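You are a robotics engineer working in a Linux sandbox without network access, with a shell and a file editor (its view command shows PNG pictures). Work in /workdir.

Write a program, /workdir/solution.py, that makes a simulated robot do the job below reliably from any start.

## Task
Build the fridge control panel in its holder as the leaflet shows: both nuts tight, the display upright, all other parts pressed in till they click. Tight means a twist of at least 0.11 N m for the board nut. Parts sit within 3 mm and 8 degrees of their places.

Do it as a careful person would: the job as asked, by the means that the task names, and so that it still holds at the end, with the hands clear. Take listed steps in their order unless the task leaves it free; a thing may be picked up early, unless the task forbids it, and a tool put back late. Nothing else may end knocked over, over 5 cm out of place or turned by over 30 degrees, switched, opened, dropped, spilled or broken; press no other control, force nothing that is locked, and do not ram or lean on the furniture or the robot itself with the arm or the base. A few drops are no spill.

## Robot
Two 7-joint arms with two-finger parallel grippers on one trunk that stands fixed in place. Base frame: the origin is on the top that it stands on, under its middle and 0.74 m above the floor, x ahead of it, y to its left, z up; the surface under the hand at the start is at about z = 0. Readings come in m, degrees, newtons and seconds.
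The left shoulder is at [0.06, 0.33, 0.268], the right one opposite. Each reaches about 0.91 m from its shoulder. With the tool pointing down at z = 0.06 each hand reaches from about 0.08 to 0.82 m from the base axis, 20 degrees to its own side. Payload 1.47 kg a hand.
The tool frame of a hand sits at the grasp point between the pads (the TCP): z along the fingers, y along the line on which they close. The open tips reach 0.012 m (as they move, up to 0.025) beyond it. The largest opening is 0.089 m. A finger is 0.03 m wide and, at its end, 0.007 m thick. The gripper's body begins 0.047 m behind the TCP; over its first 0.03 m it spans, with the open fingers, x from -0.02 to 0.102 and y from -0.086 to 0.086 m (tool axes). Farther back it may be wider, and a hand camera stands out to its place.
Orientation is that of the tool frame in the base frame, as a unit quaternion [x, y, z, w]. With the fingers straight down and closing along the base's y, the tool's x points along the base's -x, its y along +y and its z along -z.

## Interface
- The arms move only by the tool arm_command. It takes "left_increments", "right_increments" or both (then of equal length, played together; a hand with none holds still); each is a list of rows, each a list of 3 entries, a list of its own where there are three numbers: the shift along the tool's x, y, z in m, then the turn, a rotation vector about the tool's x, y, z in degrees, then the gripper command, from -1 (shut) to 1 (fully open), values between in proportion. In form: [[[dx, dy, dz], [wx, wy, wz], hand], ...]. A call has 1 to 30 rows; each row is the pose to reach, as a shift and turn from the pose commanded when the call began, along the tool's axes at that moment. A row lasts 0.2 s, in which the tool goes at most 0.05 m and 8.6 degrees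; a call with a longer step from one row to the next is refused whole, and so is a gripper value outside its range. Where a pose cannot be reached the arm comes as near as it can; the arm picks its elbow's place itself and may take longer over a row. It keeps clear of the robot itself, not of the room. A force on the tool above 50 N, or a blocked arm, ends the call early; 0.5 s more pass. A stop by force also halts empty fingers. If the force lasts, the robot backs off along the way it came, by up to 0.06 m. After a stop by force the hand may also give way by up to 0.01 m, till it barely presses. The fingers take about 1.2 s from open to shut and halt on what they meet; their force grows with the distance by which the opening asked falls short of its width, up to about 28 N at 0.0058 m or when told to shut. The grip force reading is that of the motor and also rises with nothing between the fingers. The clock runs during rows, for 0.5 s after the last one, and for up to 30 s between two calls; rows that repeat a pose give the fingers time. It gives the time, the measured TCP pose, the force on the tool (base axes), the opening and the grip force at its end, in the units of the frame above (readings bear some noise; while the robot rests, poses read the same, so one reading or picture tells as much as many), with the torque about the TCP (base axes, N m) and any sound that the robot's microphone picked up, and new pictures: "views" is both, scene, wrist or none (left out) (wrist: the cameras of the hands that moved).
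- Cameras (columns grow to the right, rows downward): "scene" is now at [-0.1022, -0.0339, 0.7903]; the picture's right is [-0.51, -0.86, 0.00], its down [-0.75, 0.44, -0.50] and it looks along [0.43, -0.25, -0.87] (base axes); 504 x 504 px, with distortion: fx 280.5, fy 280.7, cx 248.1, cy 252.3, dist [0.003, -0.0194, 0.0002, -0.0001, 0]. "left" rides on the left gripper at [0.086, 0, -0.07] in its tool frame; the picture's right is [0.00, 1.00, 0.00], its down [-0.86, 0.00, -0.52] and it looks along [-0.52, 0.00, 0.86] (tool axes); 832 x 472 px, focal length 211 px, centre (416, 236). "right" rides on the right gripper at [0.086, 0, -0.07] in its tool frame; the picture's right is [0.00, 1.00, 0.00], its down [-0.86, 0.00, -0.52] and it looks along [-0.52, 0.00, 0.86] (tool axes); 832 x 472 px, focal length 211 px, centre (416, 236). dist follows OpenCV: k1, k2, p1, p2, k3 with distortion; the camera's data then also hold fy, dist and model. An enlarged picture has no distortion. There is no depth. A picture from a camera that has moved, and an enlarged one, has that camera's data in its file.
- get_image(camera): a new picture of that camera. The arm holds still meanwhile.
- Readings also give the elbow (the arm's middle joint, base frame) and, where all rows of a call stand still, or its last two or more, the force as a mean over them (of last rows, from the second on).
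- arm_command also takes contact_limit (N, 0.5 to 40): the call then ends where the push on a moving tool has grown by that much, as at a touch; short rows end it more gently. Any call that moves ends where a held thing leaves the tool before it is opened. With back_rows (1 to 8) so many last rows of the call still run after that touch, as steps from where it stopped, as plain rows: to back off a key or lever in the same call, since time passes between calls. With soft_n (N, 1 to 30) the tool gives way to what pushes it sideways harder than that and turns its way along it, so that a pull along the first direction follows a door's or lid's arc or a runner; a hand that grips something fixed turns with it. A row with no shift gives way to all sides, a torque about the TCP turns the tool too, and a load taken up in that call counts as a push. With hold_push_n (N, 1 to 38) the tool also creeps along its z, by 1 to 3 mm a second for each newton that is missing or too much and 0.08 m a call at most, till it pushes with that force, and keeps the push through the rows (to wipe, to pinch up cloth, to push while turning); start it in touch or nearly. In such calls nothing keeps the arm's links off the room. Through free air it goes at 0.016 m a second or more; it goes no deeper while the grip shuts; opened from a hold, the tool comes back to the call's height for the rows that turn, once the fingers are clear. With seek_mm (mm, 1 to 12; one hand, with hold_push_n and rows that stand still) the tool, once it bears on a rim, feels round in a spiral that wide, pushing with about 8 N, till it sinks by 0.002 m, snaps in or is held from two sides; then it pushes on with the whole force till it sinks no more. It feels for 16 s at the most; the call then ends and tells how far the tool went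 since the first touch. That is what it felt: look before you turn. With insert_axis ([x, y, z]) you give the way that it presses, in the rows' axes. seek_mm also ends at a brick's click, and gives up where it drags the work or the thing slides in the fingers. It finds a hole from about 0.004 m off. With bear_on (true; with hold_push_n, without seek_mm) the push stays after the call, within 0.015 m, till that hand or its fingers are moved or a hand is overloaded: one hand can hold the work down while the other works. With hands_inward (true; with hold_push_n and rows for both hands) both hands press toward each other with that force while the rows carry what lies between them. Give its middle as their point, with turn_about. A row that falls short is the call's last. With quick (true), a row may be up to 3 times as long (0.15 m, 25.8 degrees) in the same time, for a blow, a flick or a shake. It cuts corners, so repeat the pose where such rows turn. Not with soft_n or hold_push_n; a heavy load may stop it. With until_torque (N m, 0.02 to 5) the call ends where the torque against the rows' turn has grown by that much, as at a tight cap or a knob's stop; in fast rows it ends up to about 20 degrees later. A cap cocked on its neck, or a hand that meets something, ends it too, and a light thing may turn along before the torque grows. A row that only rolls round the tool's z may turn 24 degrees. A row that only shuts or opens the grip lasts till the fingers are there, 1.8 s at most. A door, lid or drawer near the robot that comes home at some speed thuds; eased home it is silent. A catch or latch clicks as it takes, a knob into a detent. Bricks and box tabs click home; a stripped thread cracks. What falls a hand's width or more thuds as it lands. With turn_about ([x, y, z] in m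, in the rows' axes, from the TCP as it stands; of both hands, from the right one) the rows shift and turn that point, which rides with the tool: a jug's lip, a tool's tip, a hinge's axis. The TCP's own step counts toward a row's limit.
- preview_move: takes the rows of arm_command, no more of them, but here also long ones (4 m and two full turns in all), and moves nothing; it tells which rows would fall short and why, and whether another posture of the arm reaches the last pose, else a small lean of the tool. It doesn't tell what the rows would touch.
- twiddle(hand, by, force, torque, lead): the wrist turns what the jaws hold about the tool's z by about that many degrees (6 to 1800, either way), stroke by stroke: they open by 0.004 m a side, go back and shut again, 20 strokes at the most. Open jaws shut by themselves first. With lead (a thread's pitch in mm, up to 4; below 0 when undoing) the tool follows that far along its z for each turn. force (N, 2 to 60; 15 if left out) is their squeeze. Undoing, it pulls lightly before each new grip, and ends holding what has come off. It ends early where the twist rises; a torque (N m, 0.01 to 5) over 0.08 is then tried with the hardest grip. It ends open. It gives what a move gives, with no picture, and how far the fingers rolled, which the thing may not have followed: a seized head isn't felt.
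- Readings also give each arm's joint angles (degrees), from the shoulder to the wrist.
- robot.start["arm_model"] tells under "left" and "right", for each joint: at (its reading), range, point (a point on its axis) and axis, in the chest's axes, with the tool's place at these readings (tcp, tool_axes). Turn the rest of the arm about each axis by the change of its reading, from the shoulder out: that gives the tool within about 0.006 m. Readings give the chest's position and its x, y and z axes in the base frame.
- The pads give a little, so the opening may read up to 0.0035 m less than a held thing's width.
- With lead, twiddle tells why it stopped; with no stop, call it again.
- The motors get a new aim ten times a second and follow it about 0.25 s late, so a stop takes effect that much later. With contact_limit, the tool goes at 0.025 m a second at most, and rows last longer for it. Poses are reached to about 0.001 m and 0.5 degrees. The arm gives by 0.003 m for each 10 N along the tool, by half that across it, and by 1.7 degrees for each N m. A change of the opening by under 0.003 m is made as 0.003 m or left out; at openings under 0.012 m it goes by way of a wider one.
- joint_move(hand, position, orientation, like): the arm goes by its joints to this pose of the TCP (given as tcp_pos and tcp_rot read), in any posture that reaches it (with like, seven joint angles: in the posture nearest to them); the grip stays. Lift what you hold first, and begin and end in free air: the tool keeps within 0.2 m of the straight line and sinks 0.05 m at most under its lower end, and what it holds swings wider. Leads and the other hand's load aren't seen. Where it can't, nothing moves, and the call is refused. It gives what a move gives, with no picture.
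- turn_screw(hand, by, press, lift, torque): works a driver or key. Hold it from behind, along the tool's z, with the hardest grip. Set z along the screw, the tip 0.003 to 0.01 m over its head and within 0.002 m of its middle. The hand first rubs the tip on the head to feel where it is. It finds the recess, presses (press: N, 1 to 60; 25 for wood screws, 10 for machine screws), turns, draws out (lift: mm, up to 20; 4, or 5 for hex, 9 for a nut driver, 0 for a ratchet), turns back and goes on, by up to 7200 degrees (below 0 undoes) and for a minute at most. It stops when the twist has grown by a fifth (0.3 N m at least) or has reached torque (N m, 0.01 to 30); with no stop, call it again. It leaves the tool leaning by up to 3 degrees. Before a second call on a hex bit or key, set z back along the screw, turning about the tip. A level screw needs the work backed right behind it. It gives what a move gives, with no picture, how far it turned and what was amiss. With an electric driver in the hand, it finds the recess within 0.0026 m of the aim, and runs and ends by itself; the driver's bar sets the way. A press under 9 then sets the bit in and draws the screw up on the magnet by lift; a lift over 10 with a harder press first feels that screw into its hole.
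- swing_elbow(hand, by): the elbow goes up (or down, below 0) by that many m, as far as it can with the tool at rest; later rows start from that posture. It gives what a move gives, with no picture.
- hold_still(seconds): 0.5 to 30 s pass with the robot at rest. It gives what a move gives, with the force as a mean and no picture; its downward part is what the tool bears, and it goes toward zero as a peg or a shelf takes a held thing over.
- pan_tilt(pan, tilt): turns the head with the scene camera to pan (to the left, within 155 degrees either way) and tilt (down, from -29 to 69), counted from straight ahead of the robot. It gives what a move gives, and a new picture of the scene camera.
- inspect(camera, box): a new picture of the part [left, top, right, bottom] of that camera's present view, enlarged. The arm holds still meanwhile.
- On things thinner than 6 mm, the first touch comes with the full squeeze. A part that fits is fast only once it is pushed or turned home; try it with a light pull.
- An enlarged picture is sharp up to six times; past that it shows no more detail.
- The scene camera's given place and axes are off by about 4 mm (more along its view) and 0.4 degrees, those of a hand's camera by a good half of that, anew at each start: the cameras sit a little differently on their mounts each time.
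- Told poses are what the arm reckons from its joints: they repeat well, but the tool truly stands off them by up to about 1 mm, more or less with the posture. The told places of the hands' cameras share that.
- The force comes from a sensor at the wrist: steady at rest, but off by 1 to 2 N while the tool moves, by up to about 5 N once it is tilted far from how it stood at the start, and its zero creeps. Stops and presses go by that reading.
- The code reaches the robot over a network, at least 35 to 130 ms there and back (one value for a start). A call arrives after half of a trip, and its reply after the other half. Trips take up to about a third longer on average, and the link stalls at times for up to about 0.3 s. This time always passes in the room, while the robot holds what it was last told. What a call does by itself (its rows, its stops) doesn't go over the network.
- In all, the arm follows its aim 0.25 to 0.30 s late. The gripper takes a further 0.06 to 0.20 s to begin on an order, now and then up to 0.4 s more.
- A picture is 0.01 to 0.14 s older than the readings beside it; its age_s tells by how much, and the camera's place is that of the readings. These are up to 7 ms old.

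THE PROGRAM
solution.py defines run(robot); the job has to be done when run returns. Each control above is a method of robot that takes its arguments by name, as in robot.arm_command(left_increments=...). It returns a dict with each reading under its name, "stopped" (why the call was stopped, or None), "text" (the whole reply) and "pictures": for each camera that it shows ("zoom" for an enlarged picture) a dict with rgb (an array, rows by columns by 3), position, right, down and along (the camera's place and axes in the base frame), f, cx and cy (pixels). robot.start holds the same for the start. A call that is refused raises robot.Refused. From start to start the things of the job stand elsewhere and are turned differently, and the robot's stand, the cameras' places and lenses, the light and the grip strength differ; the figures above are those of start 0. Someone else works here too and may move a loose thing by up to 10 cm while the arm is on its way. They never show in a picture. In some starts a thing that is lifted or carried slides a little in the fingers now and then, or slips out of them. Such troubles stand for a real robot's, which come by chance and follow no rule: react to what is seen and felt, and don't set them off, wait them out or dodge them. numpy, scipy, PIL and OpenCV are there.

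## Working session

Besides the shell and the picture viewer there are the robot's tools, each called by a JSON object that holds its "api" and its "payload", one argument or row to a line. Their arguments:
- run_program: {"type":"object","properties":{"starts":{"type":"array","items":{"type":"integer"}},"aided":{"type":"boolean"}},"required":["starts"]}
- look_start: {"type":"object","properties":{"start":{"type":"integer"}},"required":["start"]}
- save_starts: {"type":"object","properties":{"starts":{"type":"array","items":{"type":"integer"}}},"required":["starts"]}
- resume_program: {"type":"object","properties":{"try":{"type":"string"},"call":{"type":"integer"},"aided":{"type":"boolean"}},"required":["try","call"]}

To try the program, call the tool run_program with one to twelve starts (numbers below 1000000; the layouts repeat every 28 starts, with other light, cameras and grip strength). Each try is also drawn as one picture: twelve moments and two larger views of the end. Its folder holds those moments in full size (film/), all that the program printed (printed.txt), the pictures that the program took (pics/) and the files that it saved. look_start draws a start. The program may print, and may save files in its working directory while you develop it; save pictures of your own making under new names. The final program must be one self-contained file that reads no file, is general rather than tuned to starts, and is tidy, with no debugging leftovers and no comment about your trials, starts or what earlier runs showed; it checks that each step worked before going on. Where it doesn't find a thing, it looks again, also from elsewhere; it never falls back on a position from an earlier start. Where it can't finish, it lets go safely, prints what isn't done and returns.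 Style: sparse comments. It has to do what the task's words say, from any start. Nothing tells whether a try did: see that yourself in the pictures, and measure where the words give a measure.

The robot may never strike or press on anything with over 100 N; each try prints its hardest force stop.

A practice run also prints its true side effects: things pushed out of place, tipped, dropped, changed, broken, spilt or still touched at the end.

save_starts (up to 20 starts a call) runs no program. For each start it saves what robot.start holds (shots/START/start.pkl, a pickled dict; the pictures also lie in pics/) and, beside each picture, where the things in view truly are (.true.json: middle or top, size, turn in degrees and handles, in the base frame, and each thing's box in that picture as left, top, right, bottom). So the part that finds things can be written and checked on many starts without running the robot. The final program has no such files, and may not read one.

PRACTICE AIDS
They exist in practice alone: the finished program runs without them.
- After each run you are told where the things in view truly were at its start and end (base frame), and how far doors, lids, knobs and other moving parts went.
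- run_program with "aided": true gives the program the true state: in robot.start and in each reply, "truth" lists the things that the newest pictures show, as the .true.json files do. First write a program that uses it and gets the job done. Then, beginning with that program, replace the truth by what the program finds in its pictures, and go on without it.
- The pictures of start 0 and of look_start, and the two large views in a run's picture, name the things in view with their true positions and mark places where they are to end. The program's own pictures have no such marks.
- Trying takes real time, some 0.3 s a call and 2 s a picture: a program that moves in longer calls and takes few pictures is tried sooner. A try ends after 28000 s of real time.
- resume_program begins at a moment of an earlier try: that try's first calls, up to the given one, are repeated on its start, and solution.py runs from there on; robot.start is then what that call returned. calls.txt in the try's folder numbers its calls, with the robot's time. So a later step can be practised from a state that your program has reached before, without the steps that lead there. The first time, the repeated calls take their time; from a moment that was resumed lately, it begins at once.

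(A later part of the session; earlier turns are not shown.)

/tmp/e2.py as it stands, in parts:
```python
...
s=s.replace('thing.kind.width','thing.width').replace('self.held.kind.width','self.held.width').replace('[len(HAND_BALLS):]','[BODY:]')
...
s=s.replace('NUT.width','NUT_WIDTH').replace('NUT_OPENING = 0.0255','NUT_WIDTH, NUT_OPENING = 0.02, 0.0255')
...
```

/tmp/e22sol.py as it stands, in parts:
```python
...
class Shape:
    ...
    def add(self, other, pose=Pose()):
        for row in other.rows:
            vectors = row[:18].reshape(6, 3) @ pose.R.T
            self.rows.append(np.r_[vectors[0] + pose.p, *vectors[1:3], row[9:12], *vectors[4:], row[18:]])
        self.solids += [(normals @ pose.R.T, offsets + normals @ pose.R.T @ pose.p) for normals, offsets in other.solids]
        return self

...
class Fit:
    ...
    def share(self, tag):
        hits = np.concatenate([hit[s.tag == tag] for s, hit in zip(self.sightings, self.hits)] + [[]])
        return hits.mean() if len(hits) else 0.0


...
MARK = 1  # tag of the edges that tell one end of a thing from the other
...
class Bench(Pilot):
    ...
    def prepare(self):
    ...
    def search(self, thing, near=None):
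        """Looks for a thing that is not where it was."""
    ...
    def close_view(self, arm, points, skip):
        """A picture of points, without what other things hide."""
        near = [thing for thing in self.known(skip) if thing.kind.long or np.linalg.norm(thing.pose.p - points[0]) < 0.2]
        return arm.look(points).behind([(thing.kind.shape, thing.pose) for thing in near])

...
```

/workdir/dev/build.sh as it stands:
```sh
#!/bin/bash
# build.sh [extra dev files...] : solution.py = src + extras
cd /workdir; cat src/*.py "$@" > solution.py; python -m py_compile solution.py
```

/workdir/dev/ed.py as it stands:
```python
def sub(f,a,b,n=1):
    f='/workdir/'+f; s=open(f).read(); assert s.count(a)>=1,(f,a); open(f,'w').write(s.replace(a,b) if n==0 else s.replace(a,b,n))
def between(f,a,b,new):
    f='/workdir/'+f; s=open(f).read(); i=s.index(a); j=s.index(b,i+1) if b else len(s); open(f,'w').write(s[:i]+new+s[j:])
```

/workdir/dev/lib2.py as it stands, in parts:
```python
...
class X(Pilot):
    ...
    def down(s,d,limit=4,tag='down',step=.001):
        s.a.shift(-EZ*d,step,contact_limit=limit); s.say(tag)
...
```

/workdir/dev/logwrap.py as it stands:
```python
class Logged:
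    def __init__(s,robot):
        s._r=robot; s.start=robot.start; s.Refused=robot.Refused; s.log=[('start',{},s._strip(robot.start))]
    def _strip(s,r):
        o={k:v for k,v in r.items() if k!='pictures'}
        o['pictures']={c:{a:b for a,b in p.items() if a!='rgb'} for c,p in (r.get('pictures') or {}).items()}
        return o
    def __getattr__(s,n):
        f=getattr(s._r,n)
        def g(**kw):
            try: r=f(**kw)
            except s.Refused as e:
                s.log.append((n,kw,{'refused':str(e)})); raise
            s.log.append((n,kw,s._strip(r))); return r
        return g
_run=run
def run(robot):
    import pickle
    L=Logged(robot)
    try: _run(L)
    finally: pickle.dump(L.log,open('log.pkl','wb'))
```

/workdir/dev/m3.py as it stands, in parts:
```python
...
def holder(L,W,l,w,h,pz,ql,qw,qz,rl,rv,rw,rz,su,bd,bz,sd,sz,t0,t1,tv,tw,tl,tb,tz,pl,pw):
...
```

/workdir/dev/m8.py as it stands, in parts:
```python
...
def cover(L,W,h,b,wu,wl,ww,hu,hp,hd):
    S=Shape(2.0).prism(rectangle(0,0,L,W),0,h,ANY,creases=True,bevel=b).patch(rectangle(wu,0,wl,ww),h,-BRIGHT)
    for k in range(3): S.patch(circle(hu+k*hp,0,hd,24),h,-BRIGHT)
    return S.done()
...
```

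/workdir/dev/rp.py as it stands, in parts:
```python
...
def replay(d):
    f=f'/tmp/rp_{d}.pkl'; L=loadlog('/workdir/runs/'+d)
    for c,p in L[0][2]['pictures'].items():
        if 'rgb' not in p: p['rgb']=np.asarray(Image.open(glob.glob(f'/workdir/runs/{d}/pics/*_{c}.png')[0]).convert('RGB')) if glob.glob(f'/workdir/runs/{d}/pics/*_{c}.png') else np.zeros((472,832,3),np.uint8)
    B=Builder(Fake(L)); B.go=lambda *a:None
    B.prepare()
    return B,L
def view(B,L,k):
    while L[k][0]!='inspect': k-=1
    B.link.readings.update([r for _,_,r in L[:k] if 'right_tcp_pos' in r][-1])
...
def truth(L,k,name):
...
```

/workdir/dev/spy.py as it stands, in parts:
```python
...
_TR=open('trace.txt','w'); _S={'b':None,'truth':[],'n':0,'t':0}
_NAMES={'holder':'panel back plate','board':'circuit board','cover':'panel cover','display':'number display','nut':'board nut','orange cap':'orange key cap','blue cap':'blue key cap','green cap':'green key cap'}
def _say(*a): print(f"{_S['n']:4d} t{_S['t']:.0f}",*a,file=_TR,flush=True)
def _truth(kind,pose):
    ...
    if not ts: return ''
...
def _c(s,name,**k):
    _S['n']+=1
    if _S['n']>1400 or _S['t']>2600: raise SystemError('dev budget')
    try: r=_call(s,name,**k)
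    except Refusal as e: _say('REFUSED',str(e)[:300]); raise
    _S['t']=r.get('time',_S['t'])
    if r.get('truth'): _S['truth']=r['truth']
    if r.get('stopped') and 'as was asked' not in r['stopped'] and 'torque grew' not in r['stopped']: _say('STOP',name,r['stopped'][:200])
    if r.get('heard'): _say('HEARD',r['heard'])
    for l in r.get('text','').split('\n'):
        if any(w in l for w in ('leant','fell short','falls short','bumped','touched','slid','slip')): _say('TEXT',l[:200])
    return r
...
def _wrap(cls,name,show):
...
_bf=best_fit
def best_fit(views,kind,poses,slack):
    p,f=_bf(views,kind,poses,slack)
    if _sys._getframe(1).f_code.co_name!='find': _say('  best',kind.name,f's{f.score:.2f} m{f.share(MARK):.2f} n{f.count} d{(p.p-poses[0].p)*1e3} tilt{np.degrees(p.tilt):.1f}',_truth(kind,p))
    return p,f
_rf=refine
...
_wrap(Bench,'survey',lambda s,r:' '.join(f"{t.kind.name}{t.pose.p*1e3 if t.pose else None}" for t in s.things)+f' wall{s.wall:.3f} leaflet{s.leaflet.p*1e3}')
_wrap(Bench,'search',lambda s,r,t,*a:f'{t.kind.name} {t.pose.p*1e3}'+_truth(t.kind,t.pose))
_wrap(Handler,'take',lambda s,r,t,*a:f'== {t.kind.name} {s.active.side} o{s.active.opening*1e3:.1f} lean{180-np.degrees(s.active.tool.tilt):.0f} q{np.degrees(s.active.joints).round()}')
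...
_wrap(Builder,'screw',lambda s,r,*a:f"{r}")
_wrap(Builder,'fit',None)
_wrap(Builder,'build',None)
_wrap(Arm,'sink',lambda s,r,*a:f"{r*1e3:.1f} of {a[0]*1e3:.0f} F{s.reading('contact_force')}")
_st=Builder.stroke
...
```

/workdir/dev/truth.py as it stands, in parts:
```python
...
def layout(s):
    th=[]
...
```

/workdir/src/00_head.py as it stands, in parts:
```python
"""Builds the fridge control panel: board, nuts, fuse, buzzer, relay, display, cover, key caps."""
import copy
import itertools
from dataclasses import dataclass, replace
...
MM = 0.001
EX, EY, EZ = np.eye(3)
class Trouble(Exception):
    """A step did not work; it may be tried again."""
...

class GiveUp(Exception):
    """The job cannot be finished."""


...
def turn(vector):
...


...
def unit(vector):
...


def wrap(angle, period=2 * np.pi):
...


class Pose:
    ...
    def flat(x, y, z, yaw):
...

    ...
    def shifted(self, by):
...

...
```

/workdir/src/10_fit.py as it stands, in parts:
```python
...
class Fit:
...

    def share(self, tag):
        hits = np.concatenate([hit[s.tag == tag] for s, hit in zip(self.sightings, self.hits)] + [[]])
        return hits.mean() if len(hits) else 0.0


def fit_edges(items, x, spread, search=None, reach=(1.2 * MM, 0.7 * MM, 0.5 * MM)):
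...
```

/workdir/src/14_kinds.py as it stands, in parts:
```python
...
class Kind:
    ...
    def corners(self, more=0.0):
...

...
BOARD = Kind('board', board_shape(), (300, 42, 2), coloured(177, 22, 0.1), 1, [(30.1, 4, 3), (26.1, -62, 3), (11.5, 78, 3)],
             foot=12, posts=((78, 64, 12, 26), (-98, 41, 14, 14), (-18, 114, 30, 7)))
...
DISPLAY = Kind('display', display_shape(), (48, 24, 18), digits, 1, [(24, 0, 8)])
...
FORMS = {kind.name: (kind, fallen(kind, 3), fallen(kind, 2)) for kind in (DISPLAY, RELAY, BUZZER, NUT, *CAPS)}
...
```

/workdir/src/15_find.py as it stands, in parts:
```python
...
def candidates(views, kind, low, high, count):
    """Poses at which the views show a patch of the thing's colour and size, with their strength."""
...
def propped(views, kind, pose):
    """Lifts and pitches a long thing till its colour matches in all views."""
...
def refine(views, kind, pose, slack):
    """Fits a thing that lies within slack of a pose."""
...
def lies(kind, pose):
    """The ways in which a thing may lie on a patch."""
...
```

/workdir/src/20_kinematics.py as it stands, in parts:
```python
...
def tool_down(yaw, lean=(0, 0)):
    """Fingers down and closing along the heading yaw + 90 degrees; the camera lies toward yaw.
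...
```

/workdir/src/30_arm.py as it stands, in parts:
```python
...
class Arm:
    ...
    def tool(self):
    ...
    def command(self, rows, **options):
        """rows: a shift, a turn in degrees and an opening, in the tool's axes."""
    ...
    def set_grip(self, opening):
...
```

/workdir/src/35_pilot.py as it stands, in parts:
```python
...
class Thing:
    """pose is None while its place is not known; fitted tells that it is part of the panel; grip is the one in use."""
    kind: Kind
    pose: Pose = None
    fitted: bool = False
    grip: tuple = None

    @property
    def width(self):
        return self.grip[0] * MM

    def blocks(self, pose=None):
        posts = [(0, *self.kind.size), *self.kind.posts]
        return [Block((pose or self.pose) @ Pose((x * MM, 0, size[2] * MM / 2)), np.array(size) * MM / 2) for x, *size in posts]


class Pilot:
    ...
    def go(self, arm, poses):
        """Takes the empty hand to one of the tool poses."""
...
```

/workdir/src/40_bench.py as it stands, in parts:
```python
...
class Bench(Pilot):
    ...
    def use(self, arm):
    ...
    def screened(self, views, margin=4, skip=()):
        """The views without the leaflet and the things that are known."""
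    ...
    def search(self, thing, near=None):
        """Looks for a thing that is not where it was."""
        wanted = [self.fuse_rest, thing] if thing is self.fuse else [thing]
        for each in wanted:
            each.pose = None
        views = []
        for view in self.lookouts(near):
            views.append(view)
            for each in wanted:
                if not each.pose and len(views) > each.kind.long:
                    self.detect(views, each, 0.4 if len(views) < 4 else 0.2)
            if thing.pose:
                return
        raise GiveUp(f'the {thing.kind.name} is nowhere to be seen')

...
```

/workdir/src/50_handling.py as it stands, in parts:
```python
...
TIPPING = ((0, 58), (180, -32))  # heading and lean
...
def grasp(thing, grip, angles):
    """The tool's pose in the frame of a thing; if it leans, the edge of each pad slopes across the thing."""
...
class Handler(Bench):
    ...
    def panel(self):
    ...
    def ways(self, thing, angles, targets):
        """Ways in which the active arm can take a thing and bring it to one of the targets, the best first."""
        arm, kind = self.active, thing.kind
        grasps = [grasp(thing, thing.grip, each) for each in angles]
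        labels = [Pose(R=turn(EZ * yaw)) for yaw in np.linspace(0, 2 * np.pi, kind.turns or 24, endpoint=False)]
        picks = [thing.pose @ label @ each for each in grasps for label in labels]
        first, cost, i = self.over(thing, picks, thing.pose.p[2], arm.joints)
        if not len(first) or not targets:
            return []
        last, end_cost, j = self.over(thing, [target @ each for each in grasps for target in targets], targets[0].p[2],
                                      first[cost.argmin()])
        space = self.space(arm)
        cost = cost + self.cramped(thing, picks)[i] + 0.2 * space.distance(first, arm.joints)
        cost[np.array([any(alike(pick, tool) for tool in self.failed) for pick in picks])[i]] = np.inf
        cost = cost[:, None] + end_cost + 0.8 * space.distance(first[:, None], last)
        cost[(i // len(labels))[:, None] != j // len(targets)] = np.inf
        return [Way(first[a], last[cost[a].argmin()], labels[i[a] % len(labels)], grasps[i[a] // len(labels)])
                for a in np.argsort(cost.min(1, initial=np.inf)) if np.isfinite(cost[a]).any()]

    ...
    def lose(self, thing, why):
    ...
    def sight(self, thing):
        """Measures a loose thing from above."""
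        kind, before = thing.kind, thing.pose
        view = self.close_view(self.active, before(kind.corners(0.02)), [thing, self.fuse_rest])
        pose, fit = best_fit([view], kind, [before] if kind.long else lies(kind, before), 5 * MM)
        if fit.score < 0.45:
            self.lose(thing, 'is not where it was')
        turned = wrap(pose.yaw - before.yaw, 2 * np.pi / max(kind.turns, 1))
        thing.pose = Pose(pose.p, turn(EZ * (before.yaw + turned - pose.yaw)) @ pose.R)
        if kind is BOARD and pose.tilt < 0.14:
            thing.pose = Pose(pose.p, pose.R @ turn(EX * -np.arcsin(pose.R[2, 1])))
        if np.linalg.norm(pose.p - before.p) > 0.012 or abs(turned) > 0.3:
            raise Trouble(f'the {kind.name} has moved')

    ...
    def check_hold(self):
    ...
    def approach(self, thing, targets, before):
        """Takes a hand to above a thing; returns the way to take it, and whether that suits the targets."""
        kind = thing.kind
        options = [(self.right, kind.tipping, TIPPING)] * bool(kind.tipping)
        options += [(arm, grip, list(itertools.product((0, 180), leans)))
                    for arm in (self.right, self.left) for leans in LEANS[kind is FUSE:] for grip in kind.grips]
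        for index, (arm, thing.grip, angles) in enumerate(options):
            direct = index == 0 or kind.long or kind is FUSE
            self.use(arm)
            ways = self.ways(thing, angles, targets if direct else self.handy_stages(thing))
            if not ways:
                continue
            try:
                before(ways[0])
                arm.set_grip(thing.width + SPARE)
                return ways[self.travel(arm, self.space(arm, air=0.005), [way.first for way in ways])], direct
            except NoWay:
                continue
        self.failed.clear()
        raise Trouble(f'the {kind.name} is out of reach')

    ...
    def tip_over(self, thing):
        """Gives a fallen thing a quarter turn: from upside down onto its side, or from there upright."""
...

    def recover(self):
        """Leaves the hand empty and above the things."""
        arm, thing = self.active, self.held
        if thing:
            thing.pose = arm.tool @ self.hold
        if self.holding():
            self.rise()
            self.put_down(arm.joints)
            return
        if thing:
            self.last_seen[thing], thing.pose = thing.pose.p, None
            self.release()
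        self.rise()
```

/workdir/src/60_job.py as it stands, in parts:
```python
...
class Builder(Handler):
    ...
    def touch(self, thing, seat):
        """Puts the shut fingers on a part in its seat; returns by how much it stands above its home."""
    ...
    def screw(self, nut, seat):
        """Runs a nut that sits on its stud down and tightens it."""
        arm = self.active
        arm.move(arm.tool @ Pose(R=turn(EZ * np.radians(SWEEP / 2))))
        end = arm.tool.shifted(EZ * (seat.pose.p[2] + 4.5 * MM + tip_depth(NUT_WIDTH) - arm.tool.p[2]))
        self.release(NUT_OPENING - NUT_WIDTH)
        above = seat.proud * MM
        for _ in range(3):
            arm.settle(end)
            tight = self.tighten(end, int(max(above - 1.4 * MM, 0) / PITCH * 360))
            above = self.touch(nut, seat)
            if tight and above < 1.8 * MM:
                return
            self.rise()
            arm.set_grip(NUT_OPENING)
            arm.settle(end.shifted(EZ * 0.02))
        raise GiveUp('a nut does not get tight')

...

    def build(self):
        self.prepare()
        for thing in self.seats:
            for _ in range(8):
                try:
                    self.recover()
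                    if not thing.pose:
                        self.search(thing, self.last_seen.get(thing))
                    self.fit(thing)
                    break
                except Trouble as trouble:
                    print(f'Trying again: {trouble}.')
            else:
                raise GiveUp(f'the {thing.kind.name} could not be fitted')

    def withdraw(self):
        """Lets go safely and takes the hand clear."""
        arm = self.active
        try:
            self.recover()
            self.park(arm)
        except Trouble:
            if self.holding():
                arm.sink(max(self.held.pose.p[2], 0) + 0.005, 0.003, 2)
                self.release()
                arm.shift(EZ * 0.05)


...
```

```bash
cd /workdir; python - <<'E'
import sys; sys.path.insert(0,'dev')
from ed import *
f='src/15_find.py'
between(f,"def lies(kind, pose):","class Clutter:",'''def lies(kind, pose):
    """The ways in which a thing may lie on a patch."""
    yaws = {1: (0, np.pi), 4: (0, 0.4, 0.8, 1.2)}.get(kind.turns, [0])
    if kind.tipping and kind.turns:
        yaws = np.radians(np.arange(0, 360 / kind.turns, 30))
    rolls = (0, 0.35, -0.35) if kind is BOARD else [0]
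    return [pose @ Pose(R=turn(EZ * yaw) @ turn(EX * roll)) for yaw in yaws for roll in rolls]


def best_fit(views, guesses, slack):
    """The kind, pose and fit of the best of the guesses, each of which is a kind and a pose; a near tie goes to the first."""
    fits = [(kind, *refine(views, kind, pose, slack)) for kind, pose in guesses]
    merits = np.array([fit.score + 0.3 * fit.share(MARK) for *_, fit in fits])
    merits += [0.04 * (kind is fits[0][0]) + 0.04 * (abs(wrap(pose.yaw - fits[0][1].yaw)) < 0.3) for kind, pose, _ in fits]
    return fits[merits.argmax()]


def find(views, forms, low, high):
    """The form and the pose of the best match for a thing, and how good it is."""
    found, worth = None, 0.0
    for patch, strength in candidates(views, forms[0], low, high, 5):
        if strength * 0.9 > worth:
            if forms[0] is BOARD:
                patch = propped(views, BOARD, patch)
            kind, pose, fit = best_fit(views, [(form, pose) for form in forms for pose in lies(form, patch)], 5 * MM)
            if fit.score > 0.4 and strength * fit.score > worth:
                found, worth = (kind, pose), strength * fit.score
    return found, worth


''')
E
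cat > dev/f1.py <<'E'
from rp import *
import time
def ev(run,items):
    B,L=replay(run)
    for name,calls in items:
        for k in calls:
            v=view(B,L,k); nm={'display':'number display','nut':'board nut','orange cap':'orange key cap'}.get(name,name)
            t=min(truth(L,k,nm),key=lambda t:np.linalg.norm(v.tool.p-t['centre'])); F=FORMS[name]; p=Pose.flat(*t['centre'][:2],0,np.radians(t['yaw'])).shifted((.002,-.002,0)); out=[]; t0=time.time()
            for f in F:
                kd,q,fit=best_fit([v],[(f,x) for x in lies(f,p)],5*MM); out.append(f'{fit.score:.2f}/{fit.share(MARK):.1f} y{np.degrees(q.yaw):4.0f} d{np.linalg.norm(q.p[:2]-t["centre"][:2])*1e3:.1f}')
            print(name,k,'tilt',t['tilt'],'yaw',t['yaw'],' | '.join(out),f'{time.time()-t0:.1f}s')
ev('025_start6',[('orange cap',[48]),('buzzer',[91,133,141,144,162,169,173]),('nut',[227,231])])
ev('025_start16',[('relay',[47,50,54,95,110,114,117,152,158,161]),('display',[177,182,184,202,205,207,223,226,228,248,252,254])])
E
python dev/f1.py
```

```text
Traceback (most recent call last):
  File "/workdir/dev/f1.py", line 12, in <module>
    ev('025_start6',[('orange cap',[48]),('buzzer',[91,133,141,144,162,169,173]),('nut',[227,231])])
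    ~~^^^^^^^^^^^^^^^^^^^^^^^^^^^^^^^^^^^^^^^^^^^^^^^^^^^^^^^^^^^^^^^^^^^^^^^^^^^^^^^^^^^^^^^^^^^^^^
  File "/workdir/dev/f1.py", line 4, in ev
    B,L=replay(run)
        ~~~~~~^^^^^
  File "/workdir/dev/rp.py", line 22, in replay
    B.prepare()
    ~~~~~~~~~^^
  File "/workdir/src/40_bench.py", line 56, in prepare
    self.survey()
    ~~~~~~~~~~~^^
  File "/workdir/src/40_bench.py", line 105, in survey
    self.detect(views, self.holder, 0.25)
    ~~~~~~~~~~~^^^^^^^^^^^^^^^^^^^^^^^^^^
  File "/workdir/src/40_bench.py", line 94, in detect
    pose, worth = find(self.screened(views, skip=self.things if thing.kind.long else ()), thing.kind, *self.area)
                  ~~~~^^^^^^^^^^^^^^^^^^^^^^^^^^^^^^^^^^^^^^^^^^^^^^^^^^^^^^^^^^^^^^^^^^^^^^^^^^^^^^^^^^^^^^^^^^^
  File "/workdir/src/15_find.py", line 120, in find
    for patch, strength in candidates(views, forms[0], low, high, 5):
                                             ~~~~~^^^
TypeError: 'Kind' object is not subscriptable
```

```bash
cd /workdir; python - <<'E'
import sys; sys.path.insert(0,'dev')
from ed import *
f='src/35_pilot.py'
between(f,'    """pose is None while','    def blocks(','''    """pose is None while its place is not known; grip is the one in use.

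    fitted: it is part of the panel. strayed: it has been lost from sight, so it may have tumbled.
    """
    kind: Kind
    pose: Pose = None
    grip: tuple = None
    fitted: bool = False
    strayed: bool = False

    @property
    def width(self):
        return self.grip[0] * MM

    @property
    def forms(self):
        """The ways in which it may stand; only the display shows whether it is upside down."""
        if not self.strayed or self.kind.name not in FORMS:
            return [self.kind]
        upright, lying, inverted = FORMS[self.kind.name]
        return [upright, lying, inverted] if upright is DISPLAY else [inverted if self.kind is inverted else upright, lying]

''')
f='src/40_bench.py'
sub(f,'''        pose, worth = find(self.screened(views, skip=self.things if thing.kind.long else ()), thing.kind, *self.area)
        if worth > least:
            thing.pose = pose
''','''        found, worth = find(self.screened(views, skip=self.things if thing.kind.long else ()), thing.forms, *self.area)
        if worth > least:
            thing.kind, thing.pose = found
''')
sub(f,'''        for each in wanted:
            each.pose = None
''','''        for each in wanted:
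            each.pose, each.strayed = None, True
''')
f='src/50_handling.py'
between(f,"        pose, fit = best_fit([view], kind, [before]","        turned = wrap(",'''        others = [] if kind.long else [(form, pose) for form in thing.forms for pose in lies(form, before)]
        thing.kind, pose, fit = best_fit([view], [(kind, before)] + others, 5 * MM)
        if fit.score < 0.45:
            self.lose(thing, 'is not where it was')
        if thing.kind is not kind:
            thing.pose = pose
            raise Trouble(f'the {kind.name} lies on another side')
''')
E
python dev/f1.py
```

```text
orange cap 48 tilt 91 yaw -177.0 0.63/0.0 y-177 d1.5 | 0.98/0.0 y  59 d1.9 | 0.63/0.0 y-177 d1.5 0.2s
buzzer 91 tilt 90 yaw 31.0 0.63/0.0 y  31 d0.3 | 0.99/0.0 y 121 d2.2 | 0.63/0.0 y  31 d0.3 0.2s
buzzer 133 tilt 180 yaw -27.0 0.98/0.0 y -27 d1.7 | 0.37/0.0 y -26 d4.3 | 0.98/0.0 y -27 d1.7 0.2s
buzzer 141 tilt 180 yaw -27.0 0.92/0.0 y -27 d1.0 | 0.51/0.0 y   6 d1.2 | 0.92/0.0 y -27 d1.0 0.2s
buzzer 144 tilt 180 yaw -27.0 0.98/0.0 y -27 d1.1 | 0.55/0.0 y  86 d0.1 | 0.98/0.0 y -27 d1.1 0.2s
buzzer 162 tilt 90 yaw -150.0 0.68/0.0 y-150 d2.0 | 0.91/0.0 y -60 d1.5 | 0.68/0.0 y-150 d2.0 0.2s
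buzzer 169 tilt 90 yaw -150.0 0.53/0.0 y-150 d4.4 | 0.66/0.0 y -60 d0.8 | 0.53/0.0 y-150 d4.4 0.3s
buzzer 173 tilt 90 yaw -150.0 0.33/0.0 y-150 d0.6 | 0.91/0.0 y -58 d1.2 | 0.33/0.0 y-150 d0.6 0.3s
nut 227 tilt 180 yaw 103.0 0.96/0.0 y 103 d1.2 | 0.28/0.0 y 138 d3.7 | 0.93/0.0 y 103 d1.2 0.4s
nut 231 tilt 180 yaw 103.0 0.92/0.0 y 103 d0.8 | 0.48/0.0 y-130 d1.3 | 0.91/0.0 y 103 d0.7 0.3s
relay 47 tilt 90 yaw 148.0 0.67/0.0 y 148 d1.9 | 0.83/0.0 y-122 d0.9 | 0.56/0.0 y 148 d4.9 0.6s
relay 50 tilt 90 yaw 148.0 0.58/0.0 y 148 d1.7 | 0.67/0.0 y  59 d0.7 | 0.53/0.0 y 148 d0.3 0.3s
relay 54 tilt 90 yaw 148.0 0.55/0.0 y 148 d1.6 | 0.82/0.0 y-120 d0.5 | 0.60/0.0 y 148 d0.6 0.4s
relay 95 tilt 180 yaw 150.0 0.82/0.0 y-120 d0.9 | 0.80/0.0 y  60 d1.3 | 0.82/0.0 y 150 d0.9 0.8s
relay 110 tilt 90 yaw -30.0 0.82/0.0 y -30 d2.9 | 0.80/0.0 y-120 d1.2 | 0.96/0.0 y -30 d2.9 0.8s
relay 114 tilt 90 yaw -30.0 0.43/0.0 y -30 d0.5 | 0.75/0.0 y-118 d0.5 | 0.49/0.0 y -30 d0.5 0.4s
relay 117 tilt 90 yaw -30.0 0.53/0.0 y -30 d1.8 | 0.79/0.0 y-118 d0.4 | 0.44/0.0 y -28 d1.1 0.4s
relay 152 tilt 0 yaw 30.0 0.68/0.0 y  30 d0.7 | 0.76/0.0 y 120 d1.2 | 0.65/0.0 y  30 d0.7 0.5s
relay 158 tilt 0 yaw 30.0 0.80/0.0 y  30 d0.2 | 0.82/0.0 y-149 d1.0 | 0.81/0.0 y  30 d0.1 0.6s
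relay 161 tilt 0 yaw 30.0 0.78/0.0 y 118 d0.2 | 0.76/0.0 y 121 d0.6 | 0.78/0.0 y  28 d0.3 0.5s
display 177 tilt 90 yaw 90.0 0.38/0.4 y  91 d2.8 | 0.94/0.9 y   0 d0.6 | 0.40/0.0 y-180 d7.2 0.5s
display 182 tilt 90 yaw 90.0 0.55/0.7 y -90 d2.5 | 0.85/1.0 y   0 d0.7 | 0.44/0.0 y-180 d1.1 0.9s
display 184 tilt 90 yaw 90.0 0.42/0.3 y -89 d5.0 | 0.99/0.0 y   0 d0.6 | 0.51/0.0 y-180 d5.6 0.7s
display 202 tilt 180 yaw -90.0 0.61/0.5 y  90 d0.4 | 0.63/0.0 y  -0 d2.9 | 0.60/0.0 y   0 d0.3 0.5s
display 205 tilt 180 yaw -90.0 0.76/0.4 y -90 d0.7 | 0.51/0.0 y 180 d2.3 | 0.99/0.0 y  -0 d0.7 0.8s
display 207 tilt 180 yaw -90.0 0.65/0.4 y -90 d0.5 | 0.60/0.0 y 180 d3.3 | 0.74/0.0 y  -0 d0.5 1.1s
display 223 tilt 90 yaw 150.0 0.26/0.0 y 151 d4.4 | 0.99/0.0 y  61 d1.4 | 0.42/0.0 y-119 d4.4 0.5s
display 226 tilt 90 yaw 150.0 0.41/0.4 y -23 d2.6 | 0.84/1.0 y  60 d0.6 | 0.45/0.0 y-120 d4.2 0.4s
display 228 tilt 90 yaw 150.0 0.34/0.3 y 149 d6.7 | 0.98/0.0 y  60 d0.6 | 0.50/0.0 y-120 d3.0 0.4s
display 248 tilt 0 yaw 30.0 0.82/0.9 y  30 d1.4 | 0.58/0.0 y -60 d1.9 | 0.76/0.0 y 119 d1.6 0.8s
display 252 tilt 0 yaw 30.0 0.90/1.0 y  30 d0.4 | 0.63/0.0 y 120 d2.4 | 0.83/0.0 y 120 d0.5 1.0s
display 254 tilt 0 yaw 30.0 0.98/1.0 y  30 d0.4 | 0.81/0.9 y -60 d3.6 | 0.98/0.0 y 120 d0.5 1.0s
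```

```bash
cd /workdir; cat /tmp/pall.txt; python - <<'E'
import sys; sys.path.insert(0,'dev')
from ed import *
sub('src/10_fit.py','''    def share(self, tag):
        hits = np.concatenate([hit[s.tag == tag] for s, hit in zip(self.sightings, self.hits)] + [[]])
        return hits.mean() if len(hits) else 0.0
''','''    def share(self, tag):
        """How well the edges with a tag fit; middling if they are out of sight."""
        hits = np.concatenate([hit[s.tag == tag] for s, hit in zip(self.sightings, self.hits)] + [[]])
        return hits.mean() if len(hits) else 0.6
''')
f='src/50_handling.py'
between(f,"        others = [] if kind.long else","        turned = wrap(",'''        guesses = [before] + ([] if kind.long else lies(kind, before)[1:])
        _, pose, fit = best_fit([view], [(kind, guess) for guess in guesses], 5 * MM)
        if fit.score < 0.45:
            self.lose(thing, 'is not where it was')
''')
sub(f,'''    def recover(self):''','''    def examine(self, thing):
        """Looks straight down on a thing to see on which side it lies."""
        self.use(self.right)
        arm, before = self.right, thing.pose
        arm.set_grip(0.045)
        under_camera = Pose(-EX * arm.eye.p[0])
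        with contextlib.suppress(Trouble):
            self.go(arm, [Pose(before.p + EZ * height, tool_down(yaw)) @ under_camera
                          for height in (0.1, 0.15) for yaw in np.arange(8) * np.pi / 4])
        view = self.close_view(arm, before(thing.kind.corners(0.03)), [thing])
        kind, pose, fit = best_fit([view], [(form, pose) for form in thing.forms for pose in lies(form, before)], 8 * MM)
        if fit.score < 0.45:
            self.lose(thing, 'is not where it was')
        thing.kind, thing.pose = kind, pose

    def stand_up(self, thing):
        for _ in range(5):
            self.examine(thing)
            if not thing.kind.tipping:
                return
            self.tip_over(thing)
        raise Trouble(f'the {thing.kind.name} does not stay upright')

    def recover(self):''')
sub('src/00_head.py','import copy\n','import contextlib\nimport copy\n')
E
grep -n "thing.pose = pose\|Trouble(f'the {thing.kind.name} does not\|askew" src/60_job.py
```

```text
111:        raise Trouble(f'the {thing.kind.name} does not go into its place')
189:            raise Trouble(f'the {thing.kind.name} sits askew')
192:            raise Trouble(f'the {thing.kind.name} does not click')
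201:            thing.pose = pose
```

```bash
cd /workdir; cat /tmp/pall.txt; python - <<'E'
import sys; sys.path.insert(0,'dev')
from ed import *
sub('src/00_head.py','''class GiveUp(Exception):''','''class Misfit(Trouble):
    """A part does not go home."""


class GiveUp(Exception):''')
f='src/60_job.py'
sub(f,"raise Trouble(f'the {thing.kind.name} does not go into its place')","raise Misfit(f'the {thing.kind.name} does not go into its place')")
sub(f,"raise Trouble(f'the {thing.kind.name} does not click')","raise Misfit(f'the {thing.kind.name} does not click')")
sub(f,'''            above = self.touch(nut, seat)
            if tight and above < 1.8 * MM:
                return
''','''            above = self.touch(nut, seat)
            if tight and above < 1.8 * MM:
                return
            if not tight and above > (seat.proud - 1) * MM:
                nut.pose = seat.pose.shifted(EZ * above)
                raise Misfit('the nut does not take the thread')
''')
between(f,"    def build(self):","    def withdraw(",'''    def install(self, thing):
        """Fits a part, and starts again from wherever it is if that goes wrong."""
        upside_down = False
        for _ in range(10):
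            try:
                self.recover()
                if not thing.pose:
                    self.search(thing, self.last_seen.get(thing))
                if len(thing.forms) > 1:
                    self.stand_up(thing, upside_down)
                return self.fit(thing)
            except Trouble as trouble:
                print(f'Trying again: {trouble}.')
                upside_down = isinstance(trouble, Misfit)
        raise GiveUp(f'the {thing.kind.name} could not be fitted')

    def build(self):
        self.prepare()
        for thing in self.seats:
            self.install(thing)

''')
f='src/50_handling.py'
sub(f,'''    def stand_up(self, thing):
        for _ in range(5):
''','''    def stand_up(self, thing, upside_down):
        """Sets a thing upright; upside_down tells that it may be so, though it does not look it."""
        if upside_down:
            thing.kind = FORMS[thing.kind.name][2]
        for _ in range(5):
''')
sub(f,'''        options = [(self.right, kind.tipping, TIPPING)] * bool(kind.tipping)
''','''        options = [(self.right, kind.tipping, TIPPING * (thing.pose.p[2] < 0.015))] * bool(kind.tipping)
''')
sub(f,'''        arm, kind = self.active, thing.kind
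        grasps = [grasp(thing, thing.grip, each) for each in angles]
''','''        arm, kind = self.active, thing.kind
        grasps = [grasp(thing, thing.grip, each) for each in angles]
''')
E
sed -n 1,200p src/25_space.py | grep -n "if poses else"; ps aux | grep p1.py | head
```

```text
0 22 boarG-62:4+1 dispL25fF:4+1 blueL5:2+1
2 18 boarfG-62:6+5 blueL25:2+1
4 18 buzzL25:2+1 blueL25:2+1
6 25 boarG-62:4+1 buzzL25:2+1
8 28 oranL25:2+2 blueL5:1+1
10 22 relaL25:2+1 dispL25fF:4+1 blueL25:2+1
12 17 boarfG-62:8+4 nutL25:1+1 blueL25:1+1
14 16 oranL25fF:5+1 blueL53:5+2
16 12 nutL25fF:6+1
18 14 boarG-62:3+1 relaL25:2+1
20 14
22 21 buzzL25:1+1 dispL25:4+2
24 21 boarG-62:3+2 relaL25:2+1 oranL25:2+1 greeL25:1+1
26 14 boarfG78:6+6
1 19 buzzL5:1+1 oranL25:1+1
3 21 nutL5fF:5+2 nutL5fF:1+1 dispL25fF:3+1
5 19 dispL25fF:3+1 oranL25:2+1
7 19 boarfG78:6+5
9 27 dispL25fF:4+1
11 25 nutL25:1+1 relaL25fF:4+1 blueL25:1+2
13 20 nutL25:2+1 greeL25fF:5+1
15 13 nutfF:5+3 nutL25fF:5+1 fusefF:3+1
17 27 relaL5:2+1 dispL5:2+1 oranL25fF:5+1 greeL25fF:4+1
19 21 boarfG-62:6+5 buzzL25:2+1 relaL25fF:3+1 blueNONE
21 15 boarG-62:4+1 dispfF:4+2
23 19 oranL25:2+1 blueL25:2+1 greeL25fF:4+1
25 13 boarfG-62:6+7
27 16 oranL25fF:4+1 blueL25fF:1+1 greeL25fF:1+1
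97:        index = np.flatnonzero(self.hand_clearance(position, rotation) > 0) if poses else []
agent     7553  0.0  0.0   4320  2652 ?        S    07:04   0:00 grep p1.py
```

```bash
cd /workdir; python - <<'E'
import re
s=open('dev/spy.py').read()
s=s.replace("""def best_fit(views,kind,poses,slack):
    p,f=_bf(views,kind,poses,slack)
    if _sys._getframe(1).f_code.co_name!='find': _say('  best',kind.name,f's{f.score:.2f} m{f.share(MARK):.2f} n{f.count} d{(p.p-poses[0].p)*1e3} tilt{np.degrees(p.tilt):.1f}',_truth(kind,p))
    return p,f""","""def _form(k): return ('','/lying','/inverted')[FORMS[k.name].index(k)] if k.name in FORMS else ''
def best_fit(views,guesses,slack):
    kind,p,f=_bf(views,guesses,slack); who=_sys._getframe(1).f_code.co_name
    if who!='find': _say('  best',who,kind.name+_form(kind),f's{f.score:.2f} m{f.share(MARK):.2f} n{f.count} d{(p.p-guesses[0][1].p)*1e3} tilt{np.degrees(p.tilt):.1f}',_truth(kind,p))
    return kind,p,f""")
s=s.replace("f'{t.kind.name} {t.pose.p*1e3}'+_truth","f'{t.kind.name}{_form(t.kind)} {t.pose.p*1e3}'+_truth")
s=s.replace("_wrap(Builder,'fit',None)","_wrap(Builder,'fit',None)\n_wrap(Handler,'stand_up',lambda s,r,*a:'')\n_wrap(Handler,'tip_over',lambda s,r,t:_form(t.kind))")
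s=s.replace("if _S['n']>1400 or _S['t']>2600","if _S['n']>_S.get('calls',1400) or _S['t']>_S.get('secs',2600)")
open('dev/spy.py','w').write(s)
E
python - <<'E'
import sys; sys.path.insert(0,'/workdir/dev')
from truth import layout
for s in range(28):
    t=[t for t in layout(s) if t['name']=='panel back plate'][0]; print(s,t['centre'][:2],end='; ')
E
cat > dev/e30.py <<'E'


import os
print(os.getcwd())
_S['calls'],_S['secs']=2400,4500
_rng=np.random.default_rng(5); _dropped=set(); _bring=Handler.bring
def _drop(s,targets,near):
    arm,th=s.active,s.held
    if _S.get('mode')=='drop' and th not in _dropped:
        _dropped.add(th); d=(s.seats[th].pose.p-th.pose.p)*[1,1,0]; d=arm.tool.R.T@(unit(d)*.014+EZ*.004); o=th.width+.008
        arm.command([(d*k,0*EZ,0 if k<2 else o) for k in (1,2,3)]); arm.set_grip(0); _say('DROPPED',th.kind.name)
        s.check_hold()
    return _bring(s,targets,near)
Handler.bring=_drop
def _tilt(th):
    return min(_S['truth'],key=lambda t:np.linalg.norm(th.pose.p-t['centre']))['tilt']
def _build(B):
    B.prepare(); p=B.holder.pose.p[:2]
    near=lambda x,y:np.hypot(p[0]-x,p[1]-y)<.004
    todo=[B.nuts[0],B.relay] if near(*H16) else [B.buzzer,B.caps[0]] if near(*H20) else []
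    if not todo:
        _S['mode']='drop'
        for th in B.seats: B.install(th)
        return
    B.install(B.board)
    for th in todo:
        F=FORMS[th.kind.name]
        if th in B.caps: B.install(B.cover)
        for _ in range(4):
            try:
                B.recover()
                if not th.pose: B.search(th,B.last_seen.get(th))
                if th.kind is F[0]: th.kind=F[2]
                th.strayed=True; B.tip_over(th); B.examine(th); _say('EXP tilt',_tilt(th))
                if _tilt(th)>170: break
            except Trouble as e: _say('EXP',e)
        th.kind=F[0]; _say('EXP install',th.kind.name)
        B.install(th)
Builder.build=_build
E
```

```text
0 [0.315, -0.265]; 1 [0.315, -0.165]; 2 [0.315, -0.215]; 3 [0.315, -0.165]; 4 [0.315, -0.165]; 5 [0.315, -0.265]; 6 [0.315, -0.165]; 7 [0.265, -0.215]; 8 [0.315, -0.265]; 9 [0.315, -0.365]; 10 [0.315, -0.165]; 11 [0.315, -0.165]; 12 [0.315, -0.165]; 13 [0.315, -0.165]; 14 [0.315, -0.165]; 15 [0.315, -0.365]; 16 [0.315, -0.215]; 17 [0.315, -0.165]; 18 [0.315, -0.165]; 19 [0.315, -0.365]; 20 [0.315, -0.165]; 21 [0.315, -0.215]; 22 [0.315, -0.165]; 23 [0.315, -0.165]; 24 [0.315, -0.165]; 25 [0.315, -0.365]; 26 [0.315, -0.165]; 27 [0.315, -0.165]; 
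```

```bash
cd /workdir; python - <<'E'
import sys; sys.path.insert(0,'/workdir/dev')
from truth import layout
tab={s:[t for t in layout(s) if t['name']=='panel cover'][0]['centre'][:2] for s in (16,20)}
print(tab)
s=open('dev/e30.py').read()
s=s.replace("p=B.holder.pose.p[:2]","p=B.cover.pose.p[:2]; H16,H20="+repr(tab[16])+","+repr(tab[20]))
open('dev/e30.py','w').write(s)
E
dev/build.sh dev/spy.py dev/e30.py dev/logwrap.py; echo ok
```

```text
{16: [0.483, -0.245], 20: [0.501, -0.128]}
ok
```

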